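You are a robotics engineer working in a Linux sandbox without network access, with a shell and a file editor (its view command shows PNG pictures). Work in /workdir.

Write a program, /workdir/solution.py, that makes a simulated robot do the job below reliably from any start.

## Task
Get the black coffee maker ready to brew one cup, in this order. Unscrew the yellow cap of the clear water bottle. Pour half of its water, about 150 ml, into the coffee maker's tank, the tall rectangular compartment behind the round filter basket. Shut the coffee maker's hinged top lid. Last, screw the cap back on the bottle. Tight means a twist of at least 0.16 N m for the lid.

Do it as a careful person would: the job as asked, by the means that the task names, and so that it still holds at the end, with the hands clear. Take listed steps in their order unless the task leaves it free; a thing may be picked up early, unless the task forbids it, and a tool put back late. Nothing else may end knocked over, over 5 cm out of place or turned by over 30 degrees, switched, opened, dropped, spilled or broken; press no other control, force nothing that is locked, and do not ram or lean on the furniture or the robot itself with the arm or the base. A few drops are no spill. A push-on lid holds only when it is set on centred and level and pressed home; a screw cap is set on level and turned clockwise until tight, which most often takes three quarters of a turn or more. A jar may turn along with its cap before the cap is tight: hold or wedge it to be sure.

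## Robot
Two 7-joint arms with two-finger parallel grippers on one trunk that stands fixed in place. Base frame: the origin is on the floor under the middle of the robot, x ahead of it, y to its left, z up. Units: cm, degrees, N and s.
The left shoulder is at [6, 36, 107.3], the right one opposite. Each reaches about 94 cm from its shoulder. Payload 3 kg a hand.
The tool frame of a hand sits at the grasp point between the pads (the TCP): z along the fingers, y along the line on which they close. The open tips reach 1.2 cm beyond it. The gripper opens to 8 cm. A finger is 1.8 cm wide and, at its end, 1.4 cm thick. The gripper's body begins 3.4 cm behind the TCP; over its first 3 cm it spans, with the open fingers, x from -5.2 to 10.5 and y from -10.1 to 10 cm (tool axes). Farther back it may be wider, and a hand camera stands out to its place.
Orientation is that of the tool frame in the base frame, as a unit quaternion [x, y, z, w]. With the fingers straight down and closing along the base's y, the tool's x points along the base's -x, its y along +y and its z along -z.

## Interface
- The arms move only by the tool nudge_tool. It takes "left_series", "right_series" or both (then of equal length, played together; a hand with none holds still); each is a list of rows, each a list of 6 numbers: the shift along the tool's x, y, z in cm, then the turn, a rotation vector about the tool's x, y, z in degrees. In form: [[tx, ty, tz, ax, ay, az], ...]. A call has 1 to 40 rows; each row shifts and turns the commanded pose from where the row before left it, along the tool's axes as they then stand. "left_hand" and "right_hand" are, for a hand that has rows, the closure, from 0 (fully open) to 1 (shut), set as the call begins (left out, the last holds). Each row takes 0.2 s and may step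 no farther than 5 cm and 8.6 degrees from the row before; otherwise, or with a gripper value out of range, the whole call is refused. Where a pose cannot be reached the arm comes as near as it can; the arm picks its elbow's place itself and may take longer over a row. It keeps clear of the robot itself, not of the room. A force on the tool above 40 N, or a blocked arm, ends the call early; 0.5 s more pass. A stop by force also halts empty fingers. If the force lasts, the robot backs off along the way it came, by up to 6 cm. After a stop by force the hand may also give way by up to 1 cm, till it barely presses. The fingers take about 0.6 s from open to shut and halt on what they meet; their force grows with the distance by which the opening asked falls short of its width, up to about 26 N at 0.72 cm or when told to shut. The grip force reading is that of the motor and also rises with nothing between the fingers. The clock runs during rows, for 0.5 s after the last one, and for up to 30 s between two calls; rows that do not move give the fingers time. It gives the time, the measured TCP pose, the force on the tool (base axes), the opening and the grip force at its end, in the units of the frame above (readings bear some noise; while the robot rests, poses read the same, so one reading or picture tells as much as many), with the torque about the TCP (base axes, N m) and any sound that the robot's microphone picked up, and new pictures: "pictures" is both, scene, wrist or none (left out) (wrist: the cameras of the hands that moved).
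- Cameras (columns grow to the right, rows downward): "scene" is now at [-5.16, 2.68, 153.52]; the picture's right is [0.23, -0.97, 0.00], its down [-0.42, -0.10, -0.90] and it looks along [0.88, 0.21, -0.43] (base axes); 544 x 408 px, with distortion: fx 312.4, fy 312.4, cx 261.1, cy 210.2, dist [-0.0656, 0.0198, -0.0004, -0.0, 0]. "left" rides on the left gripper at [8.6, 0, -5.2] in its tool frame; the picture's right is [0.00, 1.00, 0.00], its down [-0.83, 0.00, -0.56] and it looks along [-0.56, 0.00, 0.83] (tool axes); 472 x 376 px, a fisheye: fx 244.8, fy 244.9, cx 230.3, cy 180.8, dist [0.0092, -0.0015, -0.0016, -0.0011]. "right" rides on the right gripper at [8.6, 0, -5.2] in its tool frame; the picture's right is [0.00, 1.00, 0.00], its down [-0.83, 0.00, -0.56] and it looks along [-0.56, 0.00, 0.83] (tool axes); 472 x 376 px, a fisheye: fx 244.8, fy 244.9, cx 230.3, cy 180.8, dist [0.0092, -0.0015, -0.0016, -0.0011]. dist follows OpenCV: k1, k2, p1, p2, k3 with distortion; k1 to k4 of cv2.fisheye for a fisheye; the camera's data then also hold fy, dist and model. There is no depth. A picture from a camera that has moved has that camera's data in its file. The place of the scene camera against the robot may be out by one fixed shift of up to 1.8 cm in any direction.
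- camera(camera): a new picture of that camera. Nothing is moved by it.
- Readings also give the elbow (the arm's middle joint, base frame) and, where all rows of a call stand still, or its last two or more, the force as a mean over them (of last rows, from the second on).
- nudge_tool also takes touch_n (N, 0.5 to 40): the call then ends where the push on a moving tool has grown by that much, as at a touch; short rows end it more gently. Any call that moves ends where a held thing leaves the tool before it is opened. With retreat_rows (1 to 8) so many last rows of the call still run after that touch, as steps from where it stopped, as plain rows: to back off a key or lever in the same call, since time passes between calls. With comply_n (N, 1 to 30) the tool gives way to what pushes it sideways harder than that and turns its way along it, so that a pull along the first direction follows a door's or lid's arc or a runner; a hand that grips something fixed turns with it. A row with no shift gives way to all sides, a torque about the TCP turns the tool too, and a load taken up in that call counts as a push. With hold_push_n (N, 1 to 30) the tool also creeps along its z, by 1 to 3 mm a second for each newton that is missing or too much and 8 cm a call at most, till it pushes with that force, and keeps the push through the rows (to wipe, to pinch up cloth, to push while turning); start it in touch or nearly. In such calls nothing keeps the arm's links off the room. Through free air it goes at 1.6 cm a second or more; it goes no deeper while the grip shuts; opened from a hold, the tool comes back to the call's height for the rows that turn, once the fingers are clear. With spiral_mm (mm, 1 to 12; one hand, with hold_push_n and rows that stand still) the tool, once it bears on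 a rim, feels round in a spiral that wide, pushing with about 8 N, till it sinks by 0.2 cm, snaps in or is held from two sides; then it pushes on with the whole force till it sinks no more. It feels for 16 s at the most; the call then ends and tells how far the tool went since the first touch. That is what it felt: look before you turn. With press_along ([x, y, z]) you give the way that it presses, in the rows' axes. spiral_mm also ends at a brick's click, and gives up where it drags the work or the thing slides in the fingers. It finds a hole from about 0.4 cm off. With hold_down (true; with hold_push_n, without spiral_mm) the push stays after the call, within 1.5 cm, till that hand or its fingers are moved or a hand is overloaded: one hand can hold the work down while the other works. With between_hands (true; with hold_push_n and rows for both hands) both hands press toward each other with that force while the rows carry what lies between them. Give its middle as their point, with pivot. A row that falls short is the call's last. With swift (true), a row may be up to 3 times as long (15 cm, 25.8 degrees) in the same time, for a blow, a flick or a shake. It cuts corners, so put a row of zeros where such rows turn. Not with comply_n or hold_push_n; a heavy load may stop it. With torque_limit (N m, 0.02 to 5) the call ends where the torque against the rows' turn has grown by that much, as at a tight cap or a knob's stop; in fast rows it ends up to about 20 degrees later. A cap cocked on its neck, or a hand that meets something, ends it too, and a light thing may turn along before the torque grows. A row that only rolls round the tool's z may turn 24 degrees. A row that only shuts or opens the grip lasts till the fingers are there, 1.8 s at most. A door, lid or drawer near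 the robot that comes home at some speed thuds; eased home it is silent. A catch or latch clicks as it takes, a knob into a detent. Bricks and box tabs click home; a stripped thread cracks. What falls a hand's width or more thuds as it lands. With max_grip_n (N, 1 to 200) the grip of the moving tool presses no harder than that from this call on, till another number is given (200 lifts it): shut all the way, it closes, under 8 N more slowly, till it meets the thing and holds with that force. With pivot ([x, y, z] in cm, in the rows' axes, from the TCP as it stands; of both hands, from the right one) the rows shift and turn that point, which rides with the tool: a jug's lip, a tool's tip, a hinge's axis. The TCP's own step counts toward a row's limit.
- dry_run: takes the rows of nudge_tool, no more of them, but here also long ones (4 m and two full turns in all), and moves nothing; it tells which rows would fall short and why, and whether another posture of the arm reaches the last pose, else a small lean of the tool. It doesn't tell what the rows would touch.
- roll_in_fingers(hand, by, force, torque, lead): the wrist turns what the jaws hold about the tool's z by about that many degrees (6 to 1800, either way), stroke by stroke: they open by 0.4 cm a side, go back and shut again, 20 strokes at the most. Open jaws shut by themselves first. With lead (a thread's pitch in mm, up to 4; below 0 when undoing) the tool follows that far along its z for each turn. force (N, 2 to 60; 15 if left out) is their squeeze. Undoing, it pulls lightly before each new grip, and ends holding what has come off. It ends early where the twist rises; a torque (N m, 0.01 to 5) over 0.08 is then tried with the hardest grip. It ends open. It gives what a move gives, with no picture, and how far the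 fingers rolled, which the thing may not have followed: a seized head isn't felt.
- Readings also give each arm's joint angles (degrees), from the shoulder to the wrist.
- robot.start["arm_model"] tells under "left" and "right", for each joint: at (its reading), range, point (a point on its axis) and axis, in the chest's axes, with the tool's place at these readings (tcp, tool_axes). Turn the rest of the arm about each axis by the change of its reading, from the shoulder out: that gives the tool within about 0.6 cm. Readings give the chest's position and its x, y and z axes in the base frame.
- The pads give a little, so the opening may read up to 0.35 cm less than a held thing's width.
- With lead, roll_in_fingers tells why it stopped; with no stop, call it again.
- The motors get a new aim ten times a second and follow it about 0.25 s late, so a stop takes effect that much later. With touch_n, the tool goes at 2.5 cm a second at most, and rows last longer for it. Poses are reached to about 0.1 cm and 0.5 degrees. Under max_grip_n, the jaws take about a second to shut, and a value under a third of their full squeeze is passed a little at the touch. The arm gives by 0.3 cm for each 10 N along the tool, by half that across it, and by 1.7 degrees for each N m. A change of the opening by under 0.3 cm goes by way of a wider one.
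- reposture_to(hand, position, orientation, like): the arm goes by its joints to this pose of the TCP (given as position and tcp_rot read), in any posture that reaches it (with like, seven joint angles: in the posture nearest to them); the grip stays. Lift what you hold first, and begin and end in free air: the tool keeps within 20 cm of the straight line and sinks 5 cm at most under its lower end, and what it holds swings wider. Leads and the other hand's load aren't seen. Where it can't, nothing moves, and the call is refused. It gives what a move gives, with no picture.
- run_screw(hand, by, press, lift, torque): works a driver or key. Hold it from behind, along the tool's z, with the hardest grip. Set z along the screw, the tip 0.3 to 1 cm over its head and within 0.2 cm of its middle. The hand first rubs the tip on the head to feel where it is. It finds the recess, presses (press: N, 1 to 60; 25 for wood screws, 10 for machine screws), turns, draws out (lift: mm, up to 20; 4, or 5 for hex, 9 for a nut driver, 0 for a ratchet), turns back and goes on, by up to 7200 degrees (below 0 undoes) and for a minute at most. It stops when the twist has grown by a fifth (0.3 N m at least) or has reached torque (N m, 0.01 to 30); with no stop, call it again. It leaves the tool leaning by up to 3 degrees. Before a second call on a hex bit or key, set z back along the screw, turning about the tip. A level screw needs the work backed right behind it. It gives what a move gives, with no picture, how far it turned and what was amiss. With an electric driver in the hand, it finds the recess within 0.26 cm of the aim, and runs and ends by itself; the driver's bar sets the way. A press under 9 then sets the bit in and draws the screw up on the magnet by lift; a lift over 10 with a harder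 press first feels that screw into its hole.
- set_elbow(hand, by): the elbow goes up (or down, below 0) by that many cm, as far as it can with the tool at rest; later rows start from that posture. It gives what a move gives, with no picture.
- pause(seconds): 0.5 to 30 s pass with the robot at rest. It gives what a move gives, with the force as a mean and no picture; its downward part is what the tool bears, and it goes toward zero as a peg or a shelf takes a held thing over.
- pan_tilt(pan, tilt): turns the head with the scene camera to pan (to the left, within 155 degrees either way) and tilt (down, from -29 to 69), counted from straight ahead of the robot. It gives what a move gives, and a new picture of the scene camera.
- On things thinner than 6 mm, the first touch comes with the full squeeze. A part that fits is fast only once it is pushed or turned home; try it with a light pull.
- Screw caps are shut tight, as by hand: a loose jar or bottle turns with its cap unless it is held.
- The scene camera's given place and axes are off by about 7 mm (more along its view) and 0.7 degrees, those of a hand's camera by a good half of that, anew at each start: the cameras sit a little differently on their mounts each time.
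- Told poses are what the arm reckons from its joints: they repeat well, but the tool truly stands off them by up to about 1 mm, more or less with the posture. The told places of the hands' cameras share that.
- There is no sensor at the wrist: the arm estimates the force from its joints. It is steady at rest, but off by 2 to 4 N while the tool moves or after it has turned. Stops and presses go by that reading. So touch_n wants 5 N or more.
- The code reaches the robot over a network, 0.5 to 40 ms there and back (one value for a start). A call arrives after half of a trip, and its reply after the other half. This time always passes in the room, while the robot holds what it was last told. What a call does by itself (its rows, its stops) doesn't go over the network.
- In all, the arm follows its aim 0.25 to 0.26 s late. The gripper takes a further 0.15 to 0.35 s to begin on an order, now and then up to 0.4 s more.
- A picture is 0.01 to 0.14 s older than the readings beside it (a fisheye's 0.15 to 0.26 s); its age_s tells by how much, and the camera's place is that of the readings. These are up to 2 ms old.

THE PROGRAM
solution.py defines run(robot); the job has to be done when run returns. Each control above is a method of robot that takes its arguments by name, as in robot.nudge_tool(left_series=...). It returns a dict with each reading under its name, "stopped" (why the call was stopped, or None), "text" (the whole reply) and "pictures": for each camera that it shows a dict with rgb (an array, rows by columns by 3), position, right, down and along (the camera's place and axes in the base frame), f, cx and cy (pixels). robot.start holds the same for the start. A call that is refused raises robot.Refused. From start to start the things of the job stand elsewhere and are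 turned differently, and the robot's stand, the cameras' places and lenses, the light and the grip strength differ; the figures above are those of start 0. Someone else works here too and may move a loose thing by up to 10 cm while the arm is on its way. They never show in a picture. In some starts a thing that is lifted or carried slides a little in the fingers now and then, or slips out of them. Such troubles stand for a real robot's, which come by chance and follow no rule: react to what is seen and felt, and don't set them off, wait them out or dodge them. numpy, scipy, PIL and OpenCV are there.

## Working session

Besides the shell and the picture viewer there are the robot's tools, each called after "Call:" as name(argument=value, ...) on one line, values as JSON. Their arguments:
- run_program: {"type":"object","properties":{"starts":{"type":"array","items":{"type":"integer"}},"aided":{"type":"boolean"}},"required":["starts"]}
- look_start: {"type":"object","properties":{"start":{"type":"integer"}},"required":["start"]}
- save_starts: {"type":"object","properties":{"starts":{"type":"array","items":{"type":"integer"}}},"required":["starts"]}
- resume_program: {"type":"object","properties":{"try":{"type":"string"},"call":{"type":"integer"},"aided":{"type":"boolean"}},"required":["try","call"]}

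Start 0 reads:
time_s: 0.0
left_position: [31.71, 11.14, 144.18]
left_tcp_rot: [0.0, 1.0, 0.0, 0.0]
left_ft_force: [0.0, 0.0, 0.0]
left_wrist_torque: [0.0, 0.0, 0.0]
left_finger_gap: 8.01
left_grasp_force: 0.1
left_joint angles: [33.8, -20.6, 6.6, 82.8, 2.6, 117.6, 41.2]
left_elbow: [2.6, 37.09, 139.79]
right_position: [37.97, -15.62, 144.15]
right_tcp_rot: [0.001, 1.0, 0.0, 0.0]
right_ft_force: [0.0, 0.0, 0.0]
right_wrist_torque: [0.0, 0.0, 0.0]
right_finger_gap: 8.01
right_grasp_force: 0.1
right_joint angles: [21.6, -17.0, 7.6, 79.5, 2.5, 117.3, 30.1]
right_elbow: [4.31, -35.48, 139.91]
chest position: [-0.01, 0.0, 107.28]
chest axes: [[1.0, 0.0, 0.0], [0.0, 1.0, 0.0], [0.0, 0.0, 1.0]]
head pan, tilt: [13.4, 25.6]
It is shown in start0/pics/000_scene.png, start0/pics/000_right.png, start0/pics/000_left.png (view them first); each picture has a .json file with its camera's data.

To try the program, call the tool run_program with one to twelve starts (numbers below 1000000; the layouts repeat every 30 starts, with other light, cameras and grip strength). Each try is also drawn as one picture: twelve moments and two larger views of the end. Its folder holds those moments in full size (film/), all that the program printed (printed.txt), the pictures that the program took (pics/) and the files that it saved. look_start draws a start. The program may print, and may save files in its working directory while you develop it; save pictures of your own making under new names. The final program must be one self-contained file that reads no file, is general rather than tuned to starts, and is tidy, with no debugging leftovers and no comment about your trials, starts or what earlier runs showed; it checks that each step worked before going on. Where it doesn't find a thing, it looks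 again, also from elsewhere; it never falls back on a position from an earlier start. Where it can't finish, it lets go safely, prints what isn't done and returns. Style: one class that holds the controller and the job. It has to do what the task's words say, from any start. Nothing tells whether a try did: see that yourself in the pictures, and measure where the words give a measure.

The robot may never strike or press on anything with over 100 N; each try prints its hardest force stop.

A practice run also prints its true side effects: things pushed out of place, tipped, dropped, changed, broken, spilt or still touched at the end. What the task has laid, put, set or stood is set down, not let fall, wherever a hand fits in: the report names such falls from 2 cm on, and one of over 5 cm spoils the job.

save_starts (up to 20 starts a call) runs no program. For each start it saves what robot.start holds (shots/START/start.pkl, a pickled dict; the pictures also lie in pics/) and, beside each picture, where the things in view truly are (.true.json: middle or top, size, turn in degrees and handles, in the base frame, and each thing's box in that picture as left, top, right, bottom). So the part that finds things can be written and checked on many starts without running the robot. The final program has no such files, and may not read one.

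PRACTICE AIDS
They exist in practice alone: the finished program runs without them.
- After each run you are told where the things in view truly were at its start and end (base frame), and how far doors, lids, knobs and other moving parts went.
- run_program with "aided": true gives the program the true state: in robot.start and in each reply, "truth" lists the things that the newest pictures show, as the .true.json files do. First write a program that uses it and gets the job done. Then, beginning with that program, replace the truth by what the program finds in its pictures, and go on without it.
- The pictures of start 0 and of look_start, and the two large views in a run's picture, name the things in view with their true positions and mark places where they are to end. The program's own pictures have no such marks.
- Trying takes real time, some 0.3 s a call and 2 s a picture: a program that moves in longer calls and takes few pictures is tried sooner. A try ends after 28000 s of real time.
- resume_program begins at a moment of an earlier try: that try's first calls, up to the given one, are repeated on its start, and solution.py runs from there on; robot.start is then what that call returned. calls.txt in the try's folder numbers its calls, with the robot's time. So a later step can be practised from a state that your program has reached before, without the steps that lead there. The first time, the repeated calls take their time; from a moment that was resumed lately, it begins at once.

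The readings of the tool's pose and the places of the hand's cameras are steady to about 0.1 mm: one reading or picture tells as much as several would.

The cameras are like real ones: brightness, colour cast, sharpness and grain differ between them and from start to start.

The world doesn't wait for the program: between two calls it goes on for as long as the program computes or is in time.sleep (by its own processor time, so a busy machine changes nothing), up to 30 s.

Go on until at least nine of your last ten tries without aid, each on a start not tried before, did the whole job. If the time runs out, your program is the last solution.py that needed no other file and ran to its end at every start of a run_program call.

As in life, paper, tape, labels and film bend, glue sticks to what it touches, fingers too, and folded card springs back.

```bash
cd /workdir; ls -laR . | head -50; cat start0/pics/*.json; nproc; free -g; python3 -c "import cv2, scipy, numpy; print(cv2.__version__, scipy.__version__, numpy.__version__)"; pip list 2>/dev/null
```

```text
.:
total 16
drwxr-xr-x  4 agent agent 4096 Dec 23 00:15 .
drwxr-xr-x 22 root  root  4096 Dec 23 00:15 ..
drwxr-xr-x  2 agent agent 4096 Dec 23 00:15 pics
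drwxr-xr-x  3 agent agent 4096 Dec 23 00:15 start0

./pics:
total 8
drwxr-xr-x 2 agent agent 4096 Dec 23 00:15 .
drwxr-xr-x 4 agent agent 4096 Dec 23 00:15 ..

./start0:
total 12
drwxr-xr-x 3 agent agent 4096 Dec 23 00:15 .
drwxr-xr-x 4 agent agent 4096 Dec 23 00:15 ..
drwxr-xr-x 2 agent agent 4096 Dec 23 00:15 pics

./start0/pics:
total 800
drwxr-xr-x 2 agent agent   4096 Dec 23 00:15 .
drwxr-xr-x 3 agent agent   4096 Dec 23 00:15 ..
-rw-r--r-- 1 agent agent    272 Jan  1  1970 000_left.json
-rw-r--r-- 1 agent agent 234925 Jan  1  1970 000_left.png
-rw-r--r-- 1 agent agent    272 Jan  1  1970 000_right.json
-rw-r--r-- 1 agent agent 252150 Jan  1  1970 000_right.png
-rw-r--r-- 1 agent agent    272 Jan  1  1970 000_scene.json
-rw-r--r-- 1 agent agent 303529 Jan  1  1970 000_scene.png
{"position": [23.04, 11.17, 149.36], "right": [0.0002, 1.0, 0.0001], "down": [0.8265, -0.0002, 0.5629], "along": [0.5629, -0.0001, -0.8265], "f": 244.8, "cx": 230.3, "cy": 180.8, "fy": 244.9, "dist": [0.0092, -0.0015, -0.0016, -0.0011], "model": "fisheye", "age_s": 0.167}{"position": [29.41, -15.64, 149.26], "right": [0.0022, 1.0, 0.0006], "down": [0.8264, -0.0021, 0.5631], "along": [0.5631, -0.0006, -0.8264], "f": 244.8, "cx": 230.3, "cy": 180.8, "fy": 244.9, "dist": [0.0092, -0.0015, -0.0016, -0.0011], "model": "fisheye", "age_s": 0.22}{"position": [-5.16, 2.68, 153.52], "right": [0.2318, -0.9728, 0.0], "down": [-0.4211, -0.1003, -0.9015], "along": [0.8769, 0.2089, -0.4328], "f": 312.4, "cx": 261.1, "cy": 210.2, "fy": 312.4, "dist": [-0.0656, 0.0198, -0.0004, -0.0, 0], "model": "radial", "age_s": 0.017}2
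               total        used        free      shared  buff/cache   available
Mem:               3           0           3           0           0           3
Swap:              0           0           0
4.12.0 1.16.1 2.3.5
```

View /workdir/start0/pics/000_scene.png

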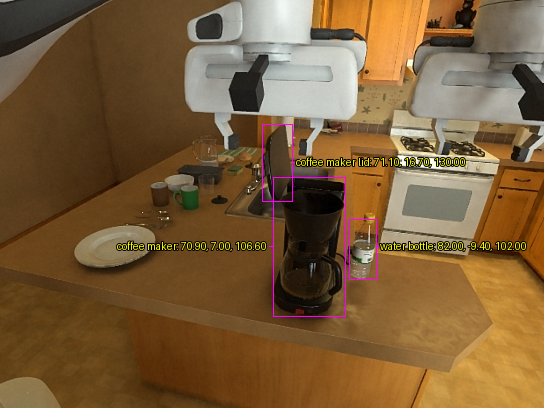

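View /workdir/start0/pics/000_right.png

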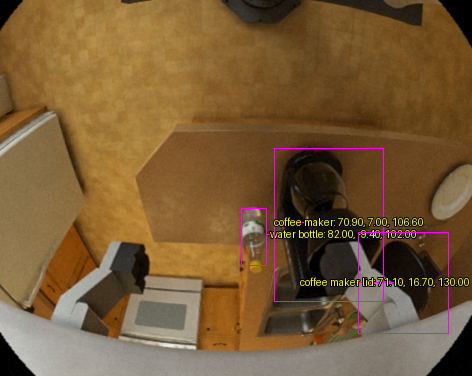

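View /workdir/start0/pics/000_left.png

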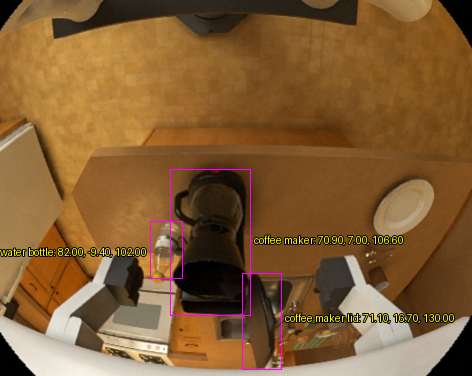

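Call:
save_starts(starts=[0,1,2,3,4,5,6,7,8,9,10,11,12,13,14,15,16,17,18,19])

```text
shots/0: start.pkl, pics/000_scene.true.json, pics/000_right.true.json, pics/000_left.true.json
shots/1: start.pkl, pics/000_scene.true.json, pics/000_right.true.json, pics/000_left.true.json
shots/2: start.pkl, pics/000_scene.true.json, pics/000_right.true.json, pics/000_left.true.json
shots/3: start.pkl, pics/000_scene.true.json, pics/000_right.true.json, pics/000_left.true.json
shots/4: start.pkl, pics/000_scene.true.json, pics/000_right.true.json, pics/000_left.true.json
shots/5: start.pkl, pics/000_scene.true.json, pics/000_right.true.json, pics/000_left.true.json
shots/6: start.pkl, pics/000_scene.true.json, pics/000_right.true.json, pics/000_left.true.json
shots/7: start.pkl, pics/000_scene.true.json, pics/000_right.true.json, pics/000_left.true.json
shots/8: start.pkl, pics/000_scene.true.json, pics/000_right.true.json, pics/000_left.true.json
shots/9: start.pkl, pics/000_scene.true.json, pics/000_right.true.json, pics/000_left.true.json
shots/10: start.pkl, pics/000_scene.true.json, pics/000_right.true.json, pics/000_left.true.json
shots/11: start.pkl, pics/000_scene.true.json, pics/000_right.true.json, pics/000_left.true.json
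shots/12: start.pkl, pics/000_scene.true.json, pics/000_right.true.json, pics/000_left.true.json
shots/13: start.pkl, pics/000_scene.true.json, pics/000_right.true.json, pics/000_left.true.json
shots/14: start.pkl, pics/000_scene.true.json, pics/000_right.true.json, pics/000_left.true.json
shots/15: start.pkl, pics/000_scene.true.json, pics/000_right.true.json, pics/000_left.true.json
shots/16: start.pkl, pics/000_scene.true.json, pics/000_right.true.json, pics/000_left.true.json
shots/17: start.pkl, pics/000_scene.true.json, pics/000_right.true.json, pics/000_left.true.json
shots/18: start.pkl, pics/000_scene.true.json, pics/000_right.true.json, pics/000_left.true.json
shots/19: start.pkl, pics/000_scene.true.json, pics/000_right.true.json, pics/000_left.true.json
```

```bash
cd /workdir; ls shots/0 shots/0/pics; cat shots/0/pics/000_scene.true.json; echo; python3 -c "
import pickle
d=pickle.load(open('shots/0/start.pkl','rb'))
for k,v in d.items():
    if k=='pictures':
        for c,p in v.items(): print(c,{a:(b if a!='rgb' else b.shape) for a,b in p.items()})
    else: print(k,':',v)
"
```

```text
shots/0:
pics
start.pkl

shots/0/pics:
000_left.json
000_left.png
000_left.true.json
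000_right.json
000_right.png
000_right.true.json
000_scene.json
000_scene.png
000_scene.true.json
{"time_s": 0.0, "things": [{"name": "water bottle", "centre": [82.0, -9.4, 102.0], "size": [6.4, 6.4, 21.3], "yaw": -166.0, "tilt": 0, "foot_top_z": [91.4, 112.7], "box": [349, 219, 376, 279]}, {"name": "coffee maker", "centre": [70.9, 7.0, 106.6], "size": [17.0, 25.3, 30.5], "yaw": -90.0, "tilt": 0, "foot_top_z": [91.4, 121.9], "box": [273, 177, 345, 316]}, {"name": "coffee maker lid", "centre": [71.1, 16.7, 130.0], "handles": [[57.6, 17.2, 133.1]], "moves": "turns", "axis": [-1.0, 0.0, 0.0], "pivot": [79.0, 14.9, 122.3], "now": 100.0, "shut_open": [0.0, 100.0], "box": [262, 124, 292, 201]}]}
stopped : None
text : time_s: 0.0
left_position: [31.71, 11.14, 144.18]
left_tcp_rot: [0.0, 1.0, 0.0, 0.0]
left_ft_force: [0.0, 0.0, 0.0]
left_wrist_torque: [0.0, 0.0, 0.0]
left_finger_gap: 8.01
left_grasp_force: 0.1
left_joint angles: [33.8, -20.6, 6.6, 82.8, 2.6, 117.6, 41.2]
left_elbow: [2.6, 37.09, 139.79]
right_position: [37.97, -15.62, 144.15]
right_tcp_rot: [0.001, 1.0, 0.0, 0.0]
right_ft_force: [0.0, 0.0, 0.0]
right_wrist_torque: [0.0, 0.0, 0.0]
right_finger_gap: 8.01
right_grasp_force: 0.1
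right_joint angles: [21.6, -17.0, 7.6, 79.5, 2.5, 117.3, 30.1]
right_elbow: [4.31, -35.48, 139.91]
chest position: [-0.01, 0.0, 107.28]
chest axes: [[1.0, 0.0, 0.0], [0.0, 1.0, 0.0], [0.0, 0.0, 1.0]]
head pan, tilt: [13.4, 25.6]
time_s : 0.0
left_position : [31.71, 11.14, 144.18]
left_tcp_rot : [0.0, 1.0, 0.0, 0.0]
left_ft_force : [0.0, 0.0, 0.0]
left_wrist_torque : [0.0, 0.0, 0.0]
left_finger_gap : 8.01
left_grasp_force : 0.1
left_joint angles : [33.8, -20.6, 6.6, 82.8, 2.6, 117.6, 41.2]
left_elbow : [2.6, 37.09, 139.79]
right_position : [37.97, -15.62, 144.15]
right_tcp_rot : [0.001, 1.0, 0.0, 0.0]
right_ft_force : [0.0, 0.0, 0.0]
right_wrist_torque : [0.0, 0.0, 0.0]
right_finger_gap : 8.01
right_grasp_force : 0.1
right_joint angles : [21.6, -17.0, 7.6, 79.5, 2.5, 117.3, 30.1]
right_elbow : [4.31, -35.48, 139.91]
chest position : [-0.01, 0.0, 107.28]
chest axes : [[1.0, 0.0, 0.0], [0.0, 1.0, 0.0], [0.0, 0.0, 1.0]]
head pan, tilt : [13.4, 25.6]
scene {'position': array([ -5.16,   2.68, 153.52]), 'right': array([ 0.2318, -0.9728,  0.    ]), 'down': array([-0.4211, -0.1003, -0.9015]), 'along': array([ 0.8769,  0.2089, -0.4328]), 'f': 312.4, 'cx': 261.1, 'cy': 210.2, 'fy': 312.4, 'dist': array([-0.0656,  0.0198, -0.0004, -0.    ,  0.    ]), 'model': 'radial', 'age_s': 0.017, 'rgb': (408, 544, 3)}
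right {'position': array([ 29.41, -15.64, 149.26]), 'right': array([2.2e-03, 1.0e+00, 6.0e-04]), 'down': array([ 0.8264, -0.0021,  0.5631]), 'along': array([ 5.631e-01, -6.000e-04, -8.264e-01]), 'f': 244.8, 'cx': 230.3, 'cy': 180.8, 'fy': 244.9, 'dist': array([ 0.0092, -0.0015, -0.0016, -0.0011]), 'model': 'fisheye', 'age_s': 0.22, 'rgb': (376, 472, 3)}
left {'position': array([ 23.04,  11.17, 149.36]), 'right': array([2.e-04, 1.e+00, 1.e-04]), 'down': array([ 8.265e-01, -2.000e-04,  5.629e-01]), 'along': array([ 5.629e-01, -1.000e-04, -8.265e-01]), 'f': 244.8, 'cx': 230.3, 'cy': 180.8, 'fy': 244.9, 'dist': array([ 0.0092, -0.0015, -0.0016, -0.0011]), 'model': 'fisheye', 'age_s': 0.167, 'rgb': (376, 472, 3)}
arm_model : {'left': {'at': [33.8, -20.6, 6.6, 82.85, 2.63, 117.57, 41.24], 'range': [[-164.0, 164.0], [-99.0, 99.0], [-164.0, 164.0], [6.0, 174.0], [-164.0, 164.0], [-33.0, 179.0], [-209.0, 119.0]], 'point': [[6.0, 36.0, 0.0], [6.0, 36.0, 0.0], [-3.24, 42.19, 29.58], [2.61, 37.13, 32.46], [25.09, 16.95, 57.56], [25.09, 16.95, 57.56], [31.71, 11.15, 46.87]], 'axis': [[0.0, 0.0, -1.0], [0.5563, 0.831, 0.0], [0.2924, -0.1958, -0.936], [0.642, 0.7656, 0.0404], [-0.6668, 0.5837, -0.4634], [0.6587, 0.7524, -0.0002], [-0.0004, 0.0006, 1.0]], 'slides': [False, False, False, False, False, False, False], 'tcp': [31.72, 11.14, 36.87], 'tool_axes': [[-1.0, -0.0007, -0.0004], [-0.0007, 1.0, -0.0006], [0.0004, -0.0006, -1.0]]}, 'right': {'at': [21.65, -17.01, 7.6, 79.54, 2.46, 117.29, 30.1], 'range': [[-164.0, 164.0], [-99.0, 99.0], [-164.0, 164.0], [6.0, 174.0], [-164.0, 164.0], [-33.0, 179.0], [-209.0, 119.0]], 'point': [[6.0, -36.0, 0.0], [6.0, -36.0, 0.0], [-2.59, -39.41, 30.22], [4.27, -35.51, 32.61], [30.35, -20.01, 57.55], [30.35, -20.01, 57.55], [37.98, -15.6, 46.85]], 'axis':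 [[0.0, 0.0, 1.0], [-0.3689, 0.9295, 0.0], [-0.2719, -0.1079, 0.9562], [-0.4831, 0.8747, -0.0387], [0.7691, 0.4451, 0.4588], [-0.5007, 0.8657, -0.0005], [0.0005, -0.0003, -1.0]], 'slides': [False, False, False, False, False, False, False], 'tcp': [37.98, -15.61, 36.85], 'tool_axes': [[-1.0, 0.0011, -0.0005], [0.0011, 1.0, -0.0003], [0.0005, -0.0003, -1.0]]}}
```

```bash
cd /workdir; python3 -c "
import pickle,json
for s in range(20):
    d=pickle.load(open(f'shots/{s}/start.pkl','rb'))
    th={}
    for c in ('left','right','scene'):
        for t in json.load(open(f'shots/{s}/pics/000_{c}.true.json'))['things']: th[t['name']]=t
    print(s,d['left_position'],d['right_position'],d['chest position'],d['head pan, tilt'],d['pictures']['scene']['position'],d['pictures']['scene']['f'],d['pictures']['scene']['rgb'].shape, d['pictures']['left']['f'])
    for n,t in th.items(): print('    ',{k:v for k,v in t.items() if k not in('box','moves','shut_open')})
"
python3 -c "
from PIL import Image
for k in range(2):
  W=Image.new('RGB',(544*3,408*3))
  for i in range(9):
    s=k*9+i+1
    W.paste(Image.open(f'/workdir/shots/{s}/pics/000_scene.png'),((i%3)*544,(i//3)*408))
  W.save(f'/tmp/m{k}.png')
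"
```

```text
0 [31.71, 11.14, 144.18] [37.97, -15.62, 144.15] [-0.01, 0.0, 107.28] [13.4, 25.6] [ -5.16   2.68 153.52] 312.4 (408, 544, 3) 244.8
     {'name': 'water bottle', 'centre': [82.0, -9.4, 102.0], 'size': [6.4, 6.4, 21.3], 'yaw': -166.0, 'tilt': 0, 'foot_top_z': [91.4, 112.7]}
     {'name': 'coffee maker', 'centre': [70.9, 7.0, 106.6], 'size': [17.0, 25.3, 30.5], 'yaw': -90.0, 'tilt': 0, 'foot_top_z': [91.4, 121.9]}
     {'name': 'coffee maker lid', 'centre': [71.1, 16.7, 130.0], 'handles': [[57.6, 17.2, 133.1]], 'axis': [-1.0, 0.0, 0.0], 'pivot': [79.0, 14.9, 122.3], 'now': 100.0}
1 [37.4, 16.95, 144.16] [36.07, -19.68, 144.08] [-0.0, 0.01, 107.29] [-1.6, 26.6] [ -4.9   -0.33 153.33] 273.5 (408, 544, 3) 244.8
     {'name': 'water bottle', 'centre': [78.8, -22.0, 102.0], 'size': [6.4, 6.4, 21.3], 'yaw': 112.0, 'tilt': 0, 'foot_top_z': [91.4, 112.7]}
     {'name': 'coffee maker', 'centre': [70.9, 12.0, 106.6], 'size': [17.0, 25.3, 30.5], 'yaw': -90.0, 'tilt': 0, 'foot_top_z': [91.4, 121.9]}
     {'name': 'coffee maker lid', 'centre': [71.1, 21.7, 130.0], 'handles': [[57.6, 22.2, 133.1]], 'axis': [-1.0, 0.0, 0.0], 'pivot': [79.0, 19.9, 122.3], 'now': 100.0}
2 [32.35, 9.15, 144.11] [30.56, -13.93, 148.69] [-0.0, 0.01, 107.31] [8.2, 27.7] [ -5.07   1.64 153.11] 266.9 (408, 544, 3) 244.8
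     {'name': 'water bottle', 'centre': [85.2, -24.8, 102.0], 'size': [6.4, 6.4, 21.3], 'yaw': 81.0, 'tilt': 0, 'foot_top_z': [91.4, 112.7]}
     {'name': 'coffee maker', 'centre': [70.9, 2.0, 106.6], 'size': [17.0, 25.3, 30.5], 'yaw': -90.0, 'tilt': 0, 'foot_top_z': [91.4, 121.9]}
     {'name': 'coffee maker lid', 'centre': [71.1, 11.7, 130.0], 'handles': [[57.6, 12.2, 133.1]], 'axis': [-1.0, 0.0, 0.0], 'pivot': [79.0, 9.9, 122.3], 'now': 100.0}
3 [38.22, 14.99, 144.16] [37.97, -15.59, 144.13] [0.0, 0.02, 107.28] [-4.3, 25.2] [ -4.85  -0.88 153.62] 265.6 (408, 544, 3) 244.8
     {'name': 'water bottle', 'centre': [83.7, -26.8, 102.0], 'size': [6.4, 6.4, 21.3], 'yaw': 71.0, 'tilt': 0, 'foot_top_z': [91.4, 112.7]}
     {'name': 'coffee maker', 'centre': [70.9, 7.0, 106.6], 'size': [17.0, 25.3, 30.5], 'yaw': -90.0, 'tilt': 0, 'foot_top_z': [91.4, 121.9]}
     {'name': 'coffee maker lid', 'centre': [71.1, 16.7, 130.0], 'handles': [[57.6, 17.2, 133.1]], 'axis': [-1.0, 0.0, 0.0], 'pivot': [79.0, 14.9, 122.3], 'now': 100.0}
4 [28.45, 17.83, 147.58] [37.99, -15.5, 144.14] [-0.0, -0.01, 107.31] [11.6, 28.5] [ -5.24   2.29 152.94] 225.2 (408, 544, 3) 244.8
     {'name': 'water bottle', 'centre': [55.1, -9.0, 102.0], 'size': [6.4, 6.4, 21.3], 'yaw': -13.0, 'tilt': 0, 'foot_top_z': [91.4, 112.7]}
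     {'name': 'coffee maker', 'centre': [65.9, 12.0, 106.6], 'size': [17.0, 25.3, 30.5], 'yaw': -90.0, 'tilt': 0, 'foot_top_z': [91.4, 121.9]}
     {'name': 'coffee maker lid', 'centre': [66.1, 21.7, 130.0], 'handles': [[52.6, 22.2, 133.1]], 'axis': [-1.0, 0.0, 0.0], 'pivot': [74.0, 19.9, 122.3], 'now': 100.0}
     {'name': 'lid', 'centre': [55.1, -9.0, 112.4], 'size': [3.2, 3.2, 1.3], 'yaw': -13.0, 'tilt': 0, 'foot_top_z': [111.7, 113.0]}
5 [33.21, 5.07, 144.13] [36.3, -19.08, 144.16] [-0.01, 0.01, 107.31] [-1.7, 26.3] [ -4.88  -0.33 153.4 ] 307.0 (408, 544, 3) 244.8
     {'name': 'water bottle', 'centre': [58.1, -30.3, 102.0], 'size': [6.4, 6.4, 21.3], 'yaw': 168.0, 'tilt': 0, 'foot_top_z': [91.4, 112.7]}
     {'name': 'coffee maker', 'centre': [70.9, 2.0, 106.6], 'size': [17.0, 25.3, 30.5], 'yaw': -90.0, 'tilt': 0, 'foot_top_z': [91.4, 121.9]}
     {'name': 'coffee maker lid', 'centre': [71.1, 11.7, 130.0], 'handles': [[57.6, 12.2, 133.1]], 'axis': [-1.0, 0.0, 0.0], 'pivot': [79.0, 9.9, 122.3], 'now': 100.0}
     {'name': 'lid', 'centre': [58.1, -30.3, 112.4], 'size': [3.2, 3.2, 1.3], 'yaw': 168.0, 'tilt': 0, 'foot_top_z': [111.7, 113.0]}
6 [37.17, 17.46, 144.16] [36.68, -18.5, 144.13] [0.01, -0.02, 107.3] [-5.4, 28.3] [ -5.04  -1.08 152.99] 254.3 (408, 544, 3) 244.8
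     {'name': 'water bottle', 'centre': [69.7, -15.5, 102.0], 'size': [6.4, 6.4, 21.3], 'yaw': 36.0, 'tilt': 0, 'foot_top_z': [91.4, 112.7]}
     {'name': 'coffee maker', 'centre': [65.9, 12.0, 106.6], 'size': [17.0, 25.3, 30.5], 'yaw': -90.0, 'tilt': 0, 'foot_top_z': [91.4, 121.9]}
     {'name': 'coffee maker lid', 'centre': [66.1, 21.7, 130.0], 'handles': [[52.6, 22.2, 133.1]], 'axis': [-1.0, 0.0, 0.0], 'pivot': [74.0, 19.9, 122.3], 'now': 100.0}
7 [31.83, 10.98, 146.43] [31.26, -12.3, 147.91] [0.0, 0.0, 107.31] [-5.3, 34.3] [ -5.44  -1.01 151.82] 313.0 (408, 544, 3) 244.8
     {'name': 'water bottle', 'centre': [76.1, -22.2, 102.0], 'size': [6.4, 6.4, 21.3], 'yaw': -140.0, 'tilt': 0, 'foot_top_z': [91.4, 112.7]}
     {'name': 'coffee maker', 'centre': [70.9, 7.0, 106.6], 'size': [17.0, 25.3, 30.5], 'yaw': -90.0, 'tilt': 0, 'foot_top_z': [91.4, 121.9]}
     {'name': 'coffee maker lid', 'centre': [71.1, 16.7, 130.0], 'handles': [[57.6, 17.2, 133.1]], 'axis': [-1.0, 0.0, 0.0], 'pivot': [79.0, 14.9, 122.3], 'now': 100.0}
8 [32.08, 10.0, 144.14] [35.83, -20.09, 144.15] [0.0, -0.0, 107.3] [-1.4, 33.1] [ -5.31  -0.26 152.05] 283.1 (408, 544, 3) 244.8
     {'name': 'water bottle', 'centre': [60.8, -21.9, 102.0], 'size': [6.4, 6.4, 21.3], 'yaw': 44.0, 'tilt': 0, 'foot_top_z': [91.4, 112.7]}
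     {'name': 'coffee maker', 'centre': [70.9, 7.0, 106.6], 'size': [17.0, 25.3, 30.5], 'yaw': -90.0, 'tilt': 0, 'foot_top_z': [91.4, 121.9]}
     {'name': 'coffee maker lid', 'centre': [71.1, 16.7, 130.0], 'handles': [[57.6, 17.2, 133.1]], 'axis': [-1.0, 0.0, 0.0], 'pivot': [79.0, 14.9, 122.3], 'now': 100.0}
     {'name': 'lid', 'centre': [60.8, -21.9, 112.4], 'size': [3.2, 3.2, 1.3], 'yaw': 44.0, 'tilt': 0, 'foot_top_z': [111.7, 113.0]}
9 [31.63, 11.37, 144.17] [36.14, -19.42, 144.13] [0.01, -0.01, 107.3] [-5.2, 32.0] [ -5.27  -1.02 152.27] 260.8 (408, 544, 3) 244.8
     {'name': 'water bottle', 'centre': [64.2, -25.2, 102.0], 'size': [6.4, 6.4, 21.3], 'yaw': 108.0, 'tilt': 0, 'foot_top_z': [91.4, 112.7]}
     {'name': 'coffee maker', 'centre': [70.9, 12.0, 106.6], 'size': [17.0, 25.3, 30.5], 'yaw': -90.0, 'tilt': 0, 'foot_top_z': [91.4, 121.9]}
     {'name': 'coffee maker lid', 'centre': [71.1, 21.7, 130.0], 'handles': [[57.6, 22.2, 133.1]], 'axis': [-1.0, 0.0, 0.0], 'pivot': [79.0, 19.9, 122.3], 'now': 100.0}
     {'name': 'lid', 'centre': [64.2, -25.2, 112.4], 'size': [3.2, 3.2, 1.3], 'yaw': 108.0, 'tilt': 0, 'foot_top_z': [111.7, 113.0]}
10 [30.95, 12.97, 147.27] [37.29, -17.27, 144.08] [0.0, 0.02, 107.29] [4.4, 32.9] [ -5.32   0.86 152.09] 280.8 (408, 544, 3) 244.8
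     {'name': 'water bottle', 'centre': [86.3, -16.4, 102.0], 'size': [6.4, 6.4, 21.3], 'yaw': -108.0, 'tilt': 0, 'foot_top_z': [91.4, 112.7]}
     {'name': 'coffee maker', 'centre': [65.9, 7.0, 106.6], 'size': [17.0, 25.3, 30.5], 'yaw': -90.0, 'tilt': 0, 'foot_top_z': [91.4, 121.9]}
     {'name': 'coffee maker lid', 'centre': [66.1, 16.7, 130.0], 'handles': [[52.6, 17.2, 133.1]], 'axis': [-1.0, 0.0, 0.0], 'pivot': [74.0, 14.9, 122.3], 'now': 100.0}
11 [38.26, 14.86, 144.19] [37.19, -17.5, 144.15] [0.0, -0.01, 107.29] [-0.3, 25.8] [-4.8600e+00 -6.0000e-02  1.5349e+02] 245.8 (408, 544, 3) 244.8
     {'name': 'water bottle', 'centre': [83.2, -6.6, 102.0], 'size': [6.4, 6.4, 21.3], 'yaw': -76.0, 'tilt': 0, 'foot_top_z': [91.4, 112.7]}
     {'name': 'coffee maker', 'centre': [70.9, 7.0, 106.6], 'size': [17.0, 25.3, 30.5], 'yaw': -90.0, 'tilt': 0, 'foot_top_z': [91.4, 121.9]}
     {'name': 'coffee maker lid', 'centre': [71.1, 16.7, 130.0], 'handles': [[57.6, 17.2, 133.1]], 'axis': [-1.0, 0.0, 0.0], 'pivot': [79.0, 14.9, 122.3], 'now': 100.0}
12 [31.71, 10.88, 144.14] [37.49, -16.88, 144.21] [-0.0, -0.0, 107.29] [0.0, 29.5] [-5.0600e+00  1.0000e-02  1.5277e+02] 247.9 (408, 544, 3) 244.8
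     {'name': 'water bottle', 'centre': [83.8, -21.3, 102.0], 'size': [6.4, 6.4, 21.3], 'yaw': -103.0, 'tilt': 0, 'foot_top_z': [91.4, 112.7]}
     {'name': 'coffee maker', 'centre': [70.9, 7.0, 106.6], 'size': [17.0, 25.3, 30.5], 'yaw': -90.0, 'tilt': 0, 'foot_top_z': [91.4, 121.9]}
     {'name': 'coffee maker lid', 'centre': [71.1, 16.7, 130.0], 'handles': [[57.6, 17.2, 133.1]], 'axis': [-1.0, 0.0, 0.0], 'pivot': [79.0, 14.9, 122.3], 'now': 100.0}
13 [39.28, 11.98, 144.14] [31.96, -10.39, 144.09] [-0.01, -0.01, 107.3] [11.7, 31.0] [ -5.39   2.28 152.46] 233.5 (408, 544, 3) 244.8
     {'name': 'water bottle', 'centre': [80.5, -13.7, 102.0], 'size': [6.4, 6.4, 21.3], 'yaw': -68.0, 'tilt': 0, 'foot_top_z': [91.4, 112.7]}
     {'name': 'coffee maker', 'centre': [70.9, 7.0, 106.6], 'size': [17.0, 25.3, 30.5], 'yaw': -90.0, 'tilt': 0, 'foot_top_z': [91.4, 121.9]}
     {'name': 'coffee maker lid', 'centre': [71.1, 16.7, 130.0], 'handles': [[57.6, 17.2, 133.1]], 'axis': [-1.0, 0.0, 0.0], 'pivot': [79.0, 14.9, 122.3], 'now': 100.0}
14 [28.73, 17.4, 149.26] [31.53, -11.63, 144.13] [0.01, -0.01, 107.31] [18.5, 23.2] [ -5.35   3.71 154.02] 249.6 (408, 544, 3) 244.8
     {'name': 'water bottle', 'centre': [75.9, -9.1, 102.0], 'size': [6.4, 6.4, 21.3], 'yaw': -84.0, 'tilt': 0, 'foot_top_z': [91.4, 112.7]}
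     {'name': 'coffee maker', 'centre': [65.9, 12.0, 106.6], 'size': [17.0, 25.3, 30.5], 'yaw': -90.0, 'tilt': 0, 'foot_top_z': [91.4, 121.9]}
     {'name': 'coffee maker lid', 'centre': [66.1, 21.7, 130.0], 'handles': [[52.6, 22.2, 133.1]], 'axis': [-1.0, 0.0, 0.0], 'pivot': [74.0, 19.9, 122.3], 'now': 100.0}
15 [32.61, 8.02, 144.09] [40.93, -26.15, 144.19] [-0.01, -0.0, 107.29] [-0.6, 35.9] [-5.5200e+00 -1.1000e-01  1.5151e+02] 247.9 (408, 544, 3) 244.8
     {'name': 'water bottle', 'centre': [84.0, -27.7, 102.0], 'size': [6.4, 6.4, 21.3], 'yaw': 131.0, 'tilt': 0, 'foot_top_z': [91.4, 112.7]}
     {'name': 'coffee maker', 'centre': [75.9, 7.0, 106.6], 'size': [17.0, 25.3, 30.5], 'yaw': -90.0, 'tilt': 0, 'foot_top_z': [91.4, 121.9]}
     {'name': 'coffee maker lid', 'centre': [76.1, 16.7, 130.0], 'handles': [[62.6, 17.2, 133.1]], 'axis': [-1.0, 0.0, 0.0], 'pivot': [84.0, 14.9, 122.3], 'now': 100.0}
16 [31.68, 11.03, 144.16] [31.99, -10.4, 144.15] [-0.01, 0.01, 107.31] [-0.1, 26.4] [-4.8800e+00 -2.0000e-02  1.5337e+02] 301.4 (408, 544, 3) 244.8
     {'name': 'water bottle', 'centre': [83.9, -15.3, 102.0], 'size': [6.4, 6.4, 21.3], 'yaw': -118.0, 'tilt': 0, 'foot_top_z': [91.4, 112.7]}
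     {'name': 'coffee maker', 'centre': [70.9, 12.0, 106.6], 'size': [17.0, 25.3, 30.5], 'yaw': -90.0, 'tilt': 0, 'foot_top_z': [91.4, 121.9]}
     {'name': 'coffee maker lid', 'centre': [71.1, 21.7, 130.0], 'handles': [[57.6, 22.2, 133.1]], 'axis': [-1.0, 0.0, 0.0], 'pivot': [79.0, 19.9, 122.3], 'now': 100.0}
17 [32.27, 9.34, 144.14] [41.07, -25.89, 144.21] [0.0, -0.01, 107.3] [0.5, 29.6] [-5.0700e+00  9.0000e-02  1.5272e+02] 291.8 (408, 544, 3) 244.8
     {'name': 'water bottle', 'centre': [76.8, -25.7, 102.0], 'size': [6.4, 6.4, 21.3], 'yaw': 27.0, 'tilt': 0, 'foot_top_z': [91.4, 112.7]}
     {'name': 'coffee maker', 'centre': [70.9, 7.0, 106.6], 'size': [17.0, 25.3, 30.5], 'yaw': -90.0, 'tilt': 0, 'foot_top_z': [91.4, 121.9]}
     {'name': 'coffee maker lid', 'centre': [71.1, 16.7, 130.0], 'handles': [[57.6, 17.2, 133.1]], 'axis': [-1.0, 0.0, 0.0], 'pivot': [79.0, 14.9, 122.3], 'now': 100.0}
18 [37.59, 16.5, 144.12] [37.49, -16.66, 144.13] [0.01, -0.01, 107.29] [-7.3, 27.4] [ -5.03  -1.45 153.16] 225.7 (408, 544, 3) 244.8
     {'name': 'water bottle', 'centre': [58.7, -8.0, 102.0], 'size': [6.4, 6.4, 21.3], 'yaw': 163.0, 'tilt': 0, 'foot_top_z': [91.4, 112.7]}
     {'name': 'coffee maker', 'centre': [70.9, 12.0, 106.6], 'size': [17.0, 25.3, 30.5], 'yaw': -90.0, 'tilt': 0, 'foot_top_z': [91.4, 121.9]}
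     {'name': 'coffee maker lid', 'centre': [71.1, 21.7, 130.0], 'handles': [[57.6, 22.2, 133.1]], 'axis': [-1.0, 0.0, 0.0], 'pivot': [79.0, 19.9, 122.3], 'now': 100.0}
     {'name': 'lid', 'centre': [58.7, -8.0, 112.4], 'size': [3.2, 3.2, 1.3], 'yaw': 163.0, 'tilt': 0, 'foot_top_z': [111.7, 113.0]}
19 [42.03, 24.27, 144.17] [32.48, -8.44, 144.15] [0.0, 0.0, 107.28] [0.3, 33.8] [-5.3600e+00  7.0000e-02  1.5191e+02] 261.4 (408, 544, 3) 244.8
     {'name': 'water bottle', 'centre': [84.6, -9.6, 102.0], 'size': [6.4, 6.4, 21.3], 'yaw': -86.0, 'tilt': 0, 'foot_top_z': [91.4, 112.7]}
     {'name': 'coffee maker', 'centre': [70.9, 12.0, 106.6], 'size': [17.0, 25.3, 30.5], 'yaw': -90.0, 'tilt': 0, 'foot_top_z': [91.4, 121.9]}
     {'name': 'coffee maker lid', 'centre': [71.1, 21.7, 130.0], 'handles': [[57.6, 22.2, 133.1]], 'axis': [-1.0, 0.0, 0.0], 'pivot': [79.0, 19.9, 122.3], 'now': 100.0}
```

View /tmp/m0.png

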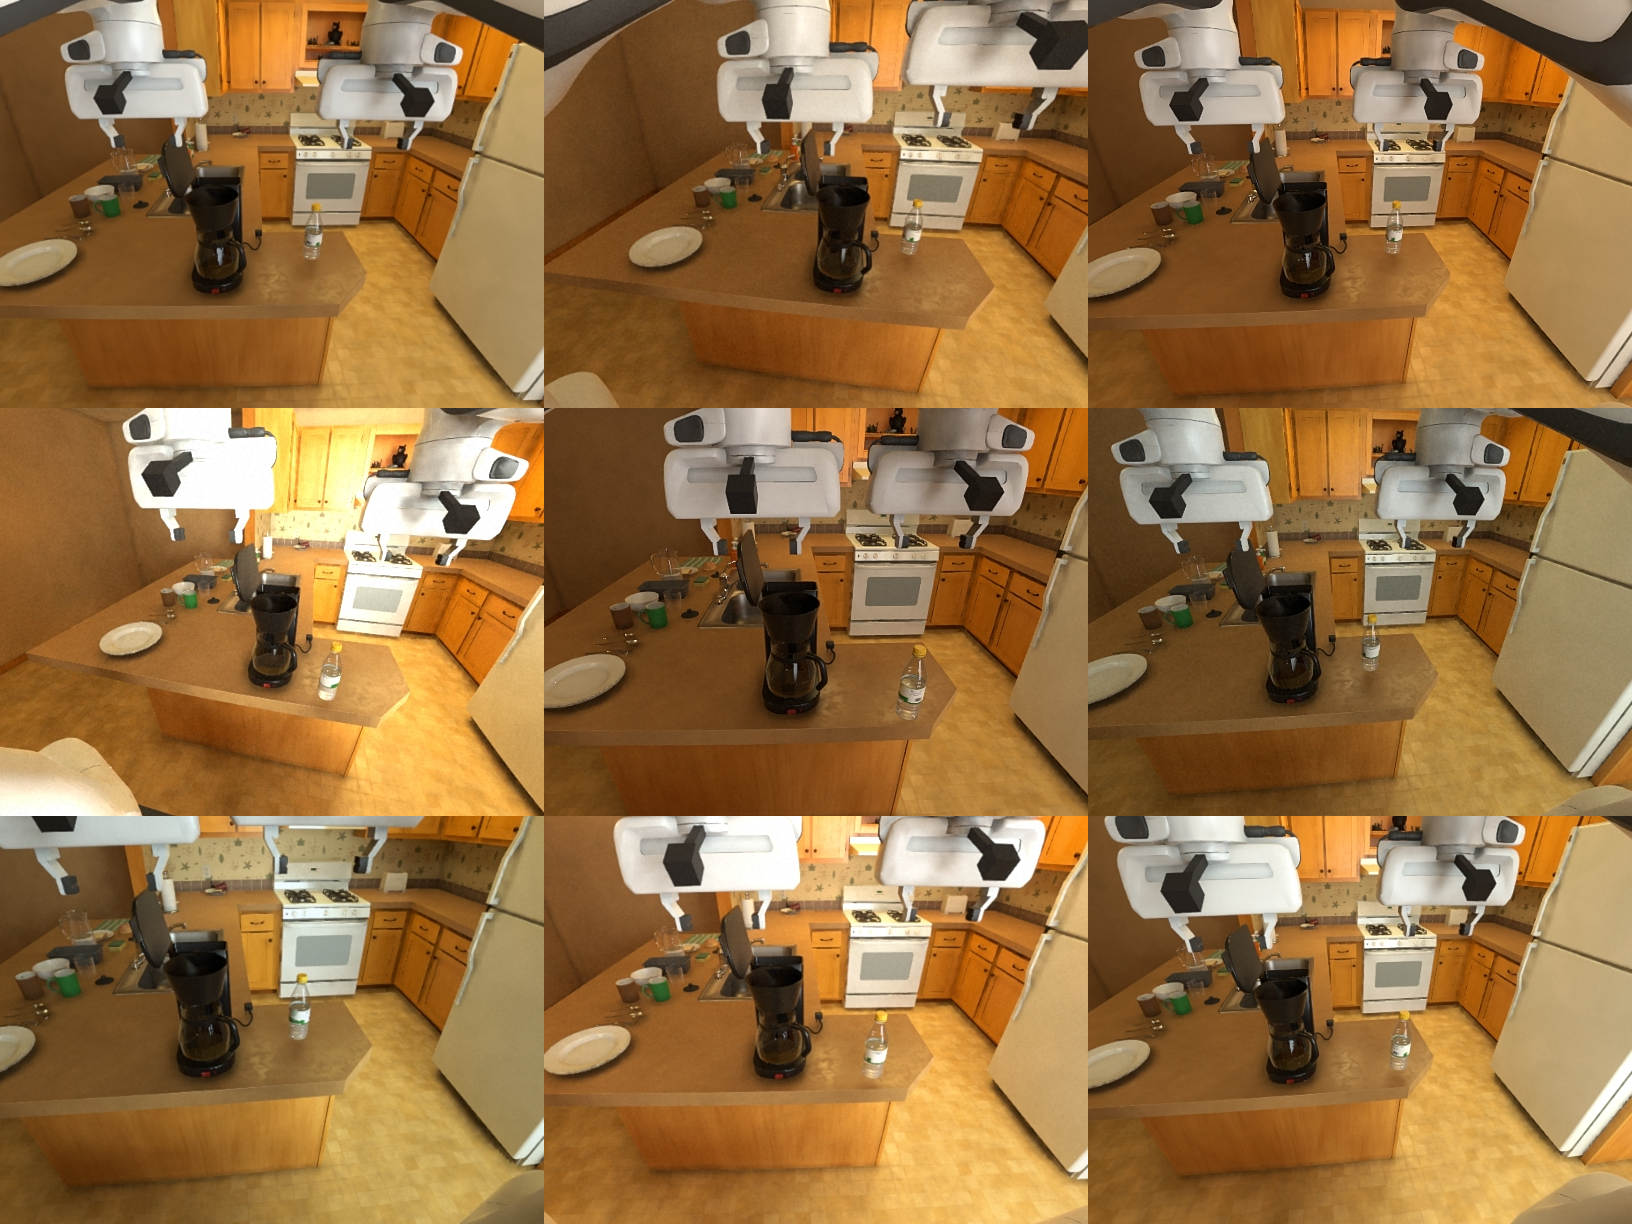

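```bash
mkdir -p /workdir/dev; cd /workdir/dev; cat > kin.py <<'EOF'
import pickle, numpy as np
from scipy.spatial.transform import Rotation as Ro
D=pickle.load(open('/workdir/shots/0/start.pkl','rb'))
CH=np.array([0,0,107.3])
def rot(ax,a):
    ax=np.array(ax,float); return Ro.from_rotvec(ax/np.linalg.norm(ax)*np.radians(a)).as_matrix()
def rod(ax,a):
    K=np.array([[0,-ax[2],ax[1]],[ax[2],0,-ax[0]],[-ax[1],ax[0],0]]); a=np.radians(a)
    return np.eye(3)+np.sin(a)*K+(1-np.cos(a))*K@K
class Arm:
    def __init__(s,h):
        m=D['arm_model'][h]; s.at=np.array(m['at']); s.rg=np.array(m['range']); s.pt=np.array(m['point'])+CH
        s.ax=np.array(m['axis']); s.ax/=np.linalg.norm(s.ax,axis=1)[:,None]; s.tcp=np.array(m['tcp'])+CH; s.R=np.array(m['tool_axes']).T
    def fk(s,q):
        R=np.eye(3); t=np.zeros(3); P=[];A=[]
        for i in range(7):
            p=R@s.pt[i]+t; a=R@s.ax[i]; P.append(p);A.append(a)
            Q=rod(a,q[i]-s.at[i]); R=Q@R; t=Q@(t-p)+p
        return R@s.tcp+t,R@s.R,np.array(P),np.array(A)
    def ik(s,p,R,q0,it=100,center=0.0):
        q=np.array(q0,float)
        mid=s.rg.mean(1); half=(s.rg[:,1]-s.rg[:,0])/2
        for k in range(it):
            pp,RR,P,A=s.fk(q)
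            e=np.r_[(p-pp)/20,Ro.from_matrix(R@RR.T).as_rotvec()]
            if np.linalg.norm(e)<1e-4 and (center==0 or k>20): break
            J=np.vstack([np.cross(A,pp-P).T/20,A.T])
            Ji=J.T@np.linalg.inv(J@J.T+1e-3*np.eye(6))
            dq=Ji@e
            if center and k<it-10 and k<20:
                g=-center*((q-mid)/half)**3
                dq+=g-Ji@J@g
            dq*=min(1,0.3/max(1e-9,np.abs(dq).max()))
            q=np.clip(q+np.degrees(dq),s.rg[:,0],s.rg[:,1])
        return q,np.linalg.norm(e[:3])*20+np.degrees(np.linalg.norm(e[3:]))/5
    def margin(s,q): return np.minimum(q-s.rg[:,0],s.rg[:,1]-q)
def frame(z,x):
    z=np.array(z,float); z/=np.linalg.norm(z); x=np.array(x,float); x=x-z*(x@z); x/=np.linalg.norm(x)
    return np.c_[x,np.cross(z,x),z]
def track(arm,q,poses,center=0.02):
    out=[]
    for p1,R1 in poses:
        p0,R0,_,_=arm.fk(q); rv=Ro.from_matrix(R1@R0.T).as_rotvec()
        n=int(max(np.linalg.norm(p1-p0)/4,np.degrees(np.linalg.norm(rv))/8,1))+1
        we=0;wm=999
        for i in range(1,n+1):
            q,e=arm.ik(p0+(p1-p0)*i/n,Ro.from_rotvec(rv*i/n).as_matrix()@R0,q,it=40,center=center)
            we=max(we,e); wm=min(wm,arm.margin(q).min())
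        P=arm.fk(q)[2]
        print(np.round(p1),'q',np.round(q),'err %.2f margin %.0f'%(we,wm),'elbow',np.round(P[3]),'wrist',np.round(P[5]))
    return q
if __name__=='__main__':
    np.set_printoptions(suppress=True,linewidth=200)
    r=Arm('right'); l=Arm('left')
    def side(yaw,pitch,up=1):
        z=[np.cos(np.radians(yaw))*np.cos(np.radians(pitch)),np.sin(np.radians(yaw))*np.cos(np.radians(pitch)),-np.sin(np.radians(pitch))]
        return frame(z,[0,0,up])
    for up in (1,-1):
      for pitch in (0,20):
        print('up',up,'pitch',pitch)
        for b in [(55,-9),(58,-30),(86,-16),(83,-6),(85,-28)]:
            yaw=np.degrees(np.arctan2(b[1]+36,b[0]-6))+10
            best=None
            for k in range(15):
                q0=np.random.uniform(r.rg[:,0],r.rg[:,1])
                q,e=r.ik(np.array([*b,103.]),side(yaw,pitch,up),q0,center=0.1)
                if e<0.05:
                    for _ in range(5): q,e=r.ik(np.array([*b,103.]),side(yaw,pitch,up),q,center=0.1)
                    P=r.fk(q)[2]
                    if P[3][2]>107 and (best is None or r.margin(q).min()>best[0]): best=(r.margin(q).min(),q,P)
            print(b,round(yaw),None if best is None else (round(best[0]),np.round(best[1]),np.round(best[2][3]),np.round(best[2][5])))
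EOF
python3 kin.py
python3 -c "
from PIL import Image
a=Image.open('/workdir/shots/5/pics/000_scene.png').crop((170,100,420,330)).resize((1250,1150),Image.LANCZOS)
import numpy as np
b=(255*(np.array(a)/255.)**0.6).astype('uint8')
Image.fromarray(b).save('/tmp/a.png')"
```

```text
up 1 pitch 0
(55, -9) 39 None
(58, -30) 17 None
(86, -16) 24 (6, array([-17.,  45.,  37.,  86., 158.,  31.,  -6.]), array([ 33., -39., 125.]), array([ 67., -25., 112.]))
(83, -6) 31 (6, array([-10.,  46.,  39.,  85., 158.,  30.,  -8.]), array([ 34., -36., 125.]), array([ 66., -18., 112.]))
(85, -28) 16 None
up 1 pitch 20
(55, -9) 39 (15, array([127.,  30., -98., 143., 149.,  40.,  51.]), array([  3., -19., 135.]), array([ 37., -15., 115.]))
(58, -30) 17 (16, array([ 113.,   37., -105.,  150.,  148.,   43.,   55.]), array([  6., -17., 134.]), array([ 39., -28., 115.]))
(86, -16) 24 (31, array([ 25.,  40., -11.,  79., 133.,  13.,  50.]), array([ 31., -26., 126.]), array([ 67., -17., 115.]))
(83, -6) 31 (31, array([ 33.,  40., -13.,  79., 133.,  14.,  51.]), array([ 29., -23., 126.]), array([ 64.,  -9., 115.]))
(85, -28) 16 (25, array([ 24.,  35., -20.,  89., 139.,  18.,  48.]), array([ 29., -29., 129.]), array([ 66., -26., 116.]))
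up -1 pitch 0
(55, -9) 39 None
(58, -30) 17 (1, array([  31.,   -8.,  -29.,  154.,  163.,   58., -175.]), array([ 10., -38., 140.]), array([ 38., -35., 112.]))
(86, -16) 24 None
(83, -6) 31 None
(85, -28) 16 None
up -1 pitch 20
(55, -9) 39 (16, array([ 125.,   45.,  -96.,  145.,  148.,   47., -116.]), array([  0., -13., 130.]), array([ 36., -14., 114.]))
(58, -30) 17 (16, array([ 110.,   49., -101.,  152.,  148.,   49., -113.]), array([  6., -12., 129.]), array([ 38., -27., 113.]))
(86, -16) 24 (30, array([  42.,   44.,  -34.,   82.,  134.,   21., -117.]), array([ 29., -22., 125.]), array([ 66., -16., 114.]))
(83, -6) 31 (31, array([  42.,   42.,  -24.,   80.,  133.,   18., -122.]), array([ 28., -21., 126.]), array([ 64.,  -9., 114.]))
(85, -28) 16 (26, array([  36.,   38.,  -35.,   91.,  138.,   23., -123.]), array([ 29., -25., 128.]), array([ 66., -26., 115.]))
```

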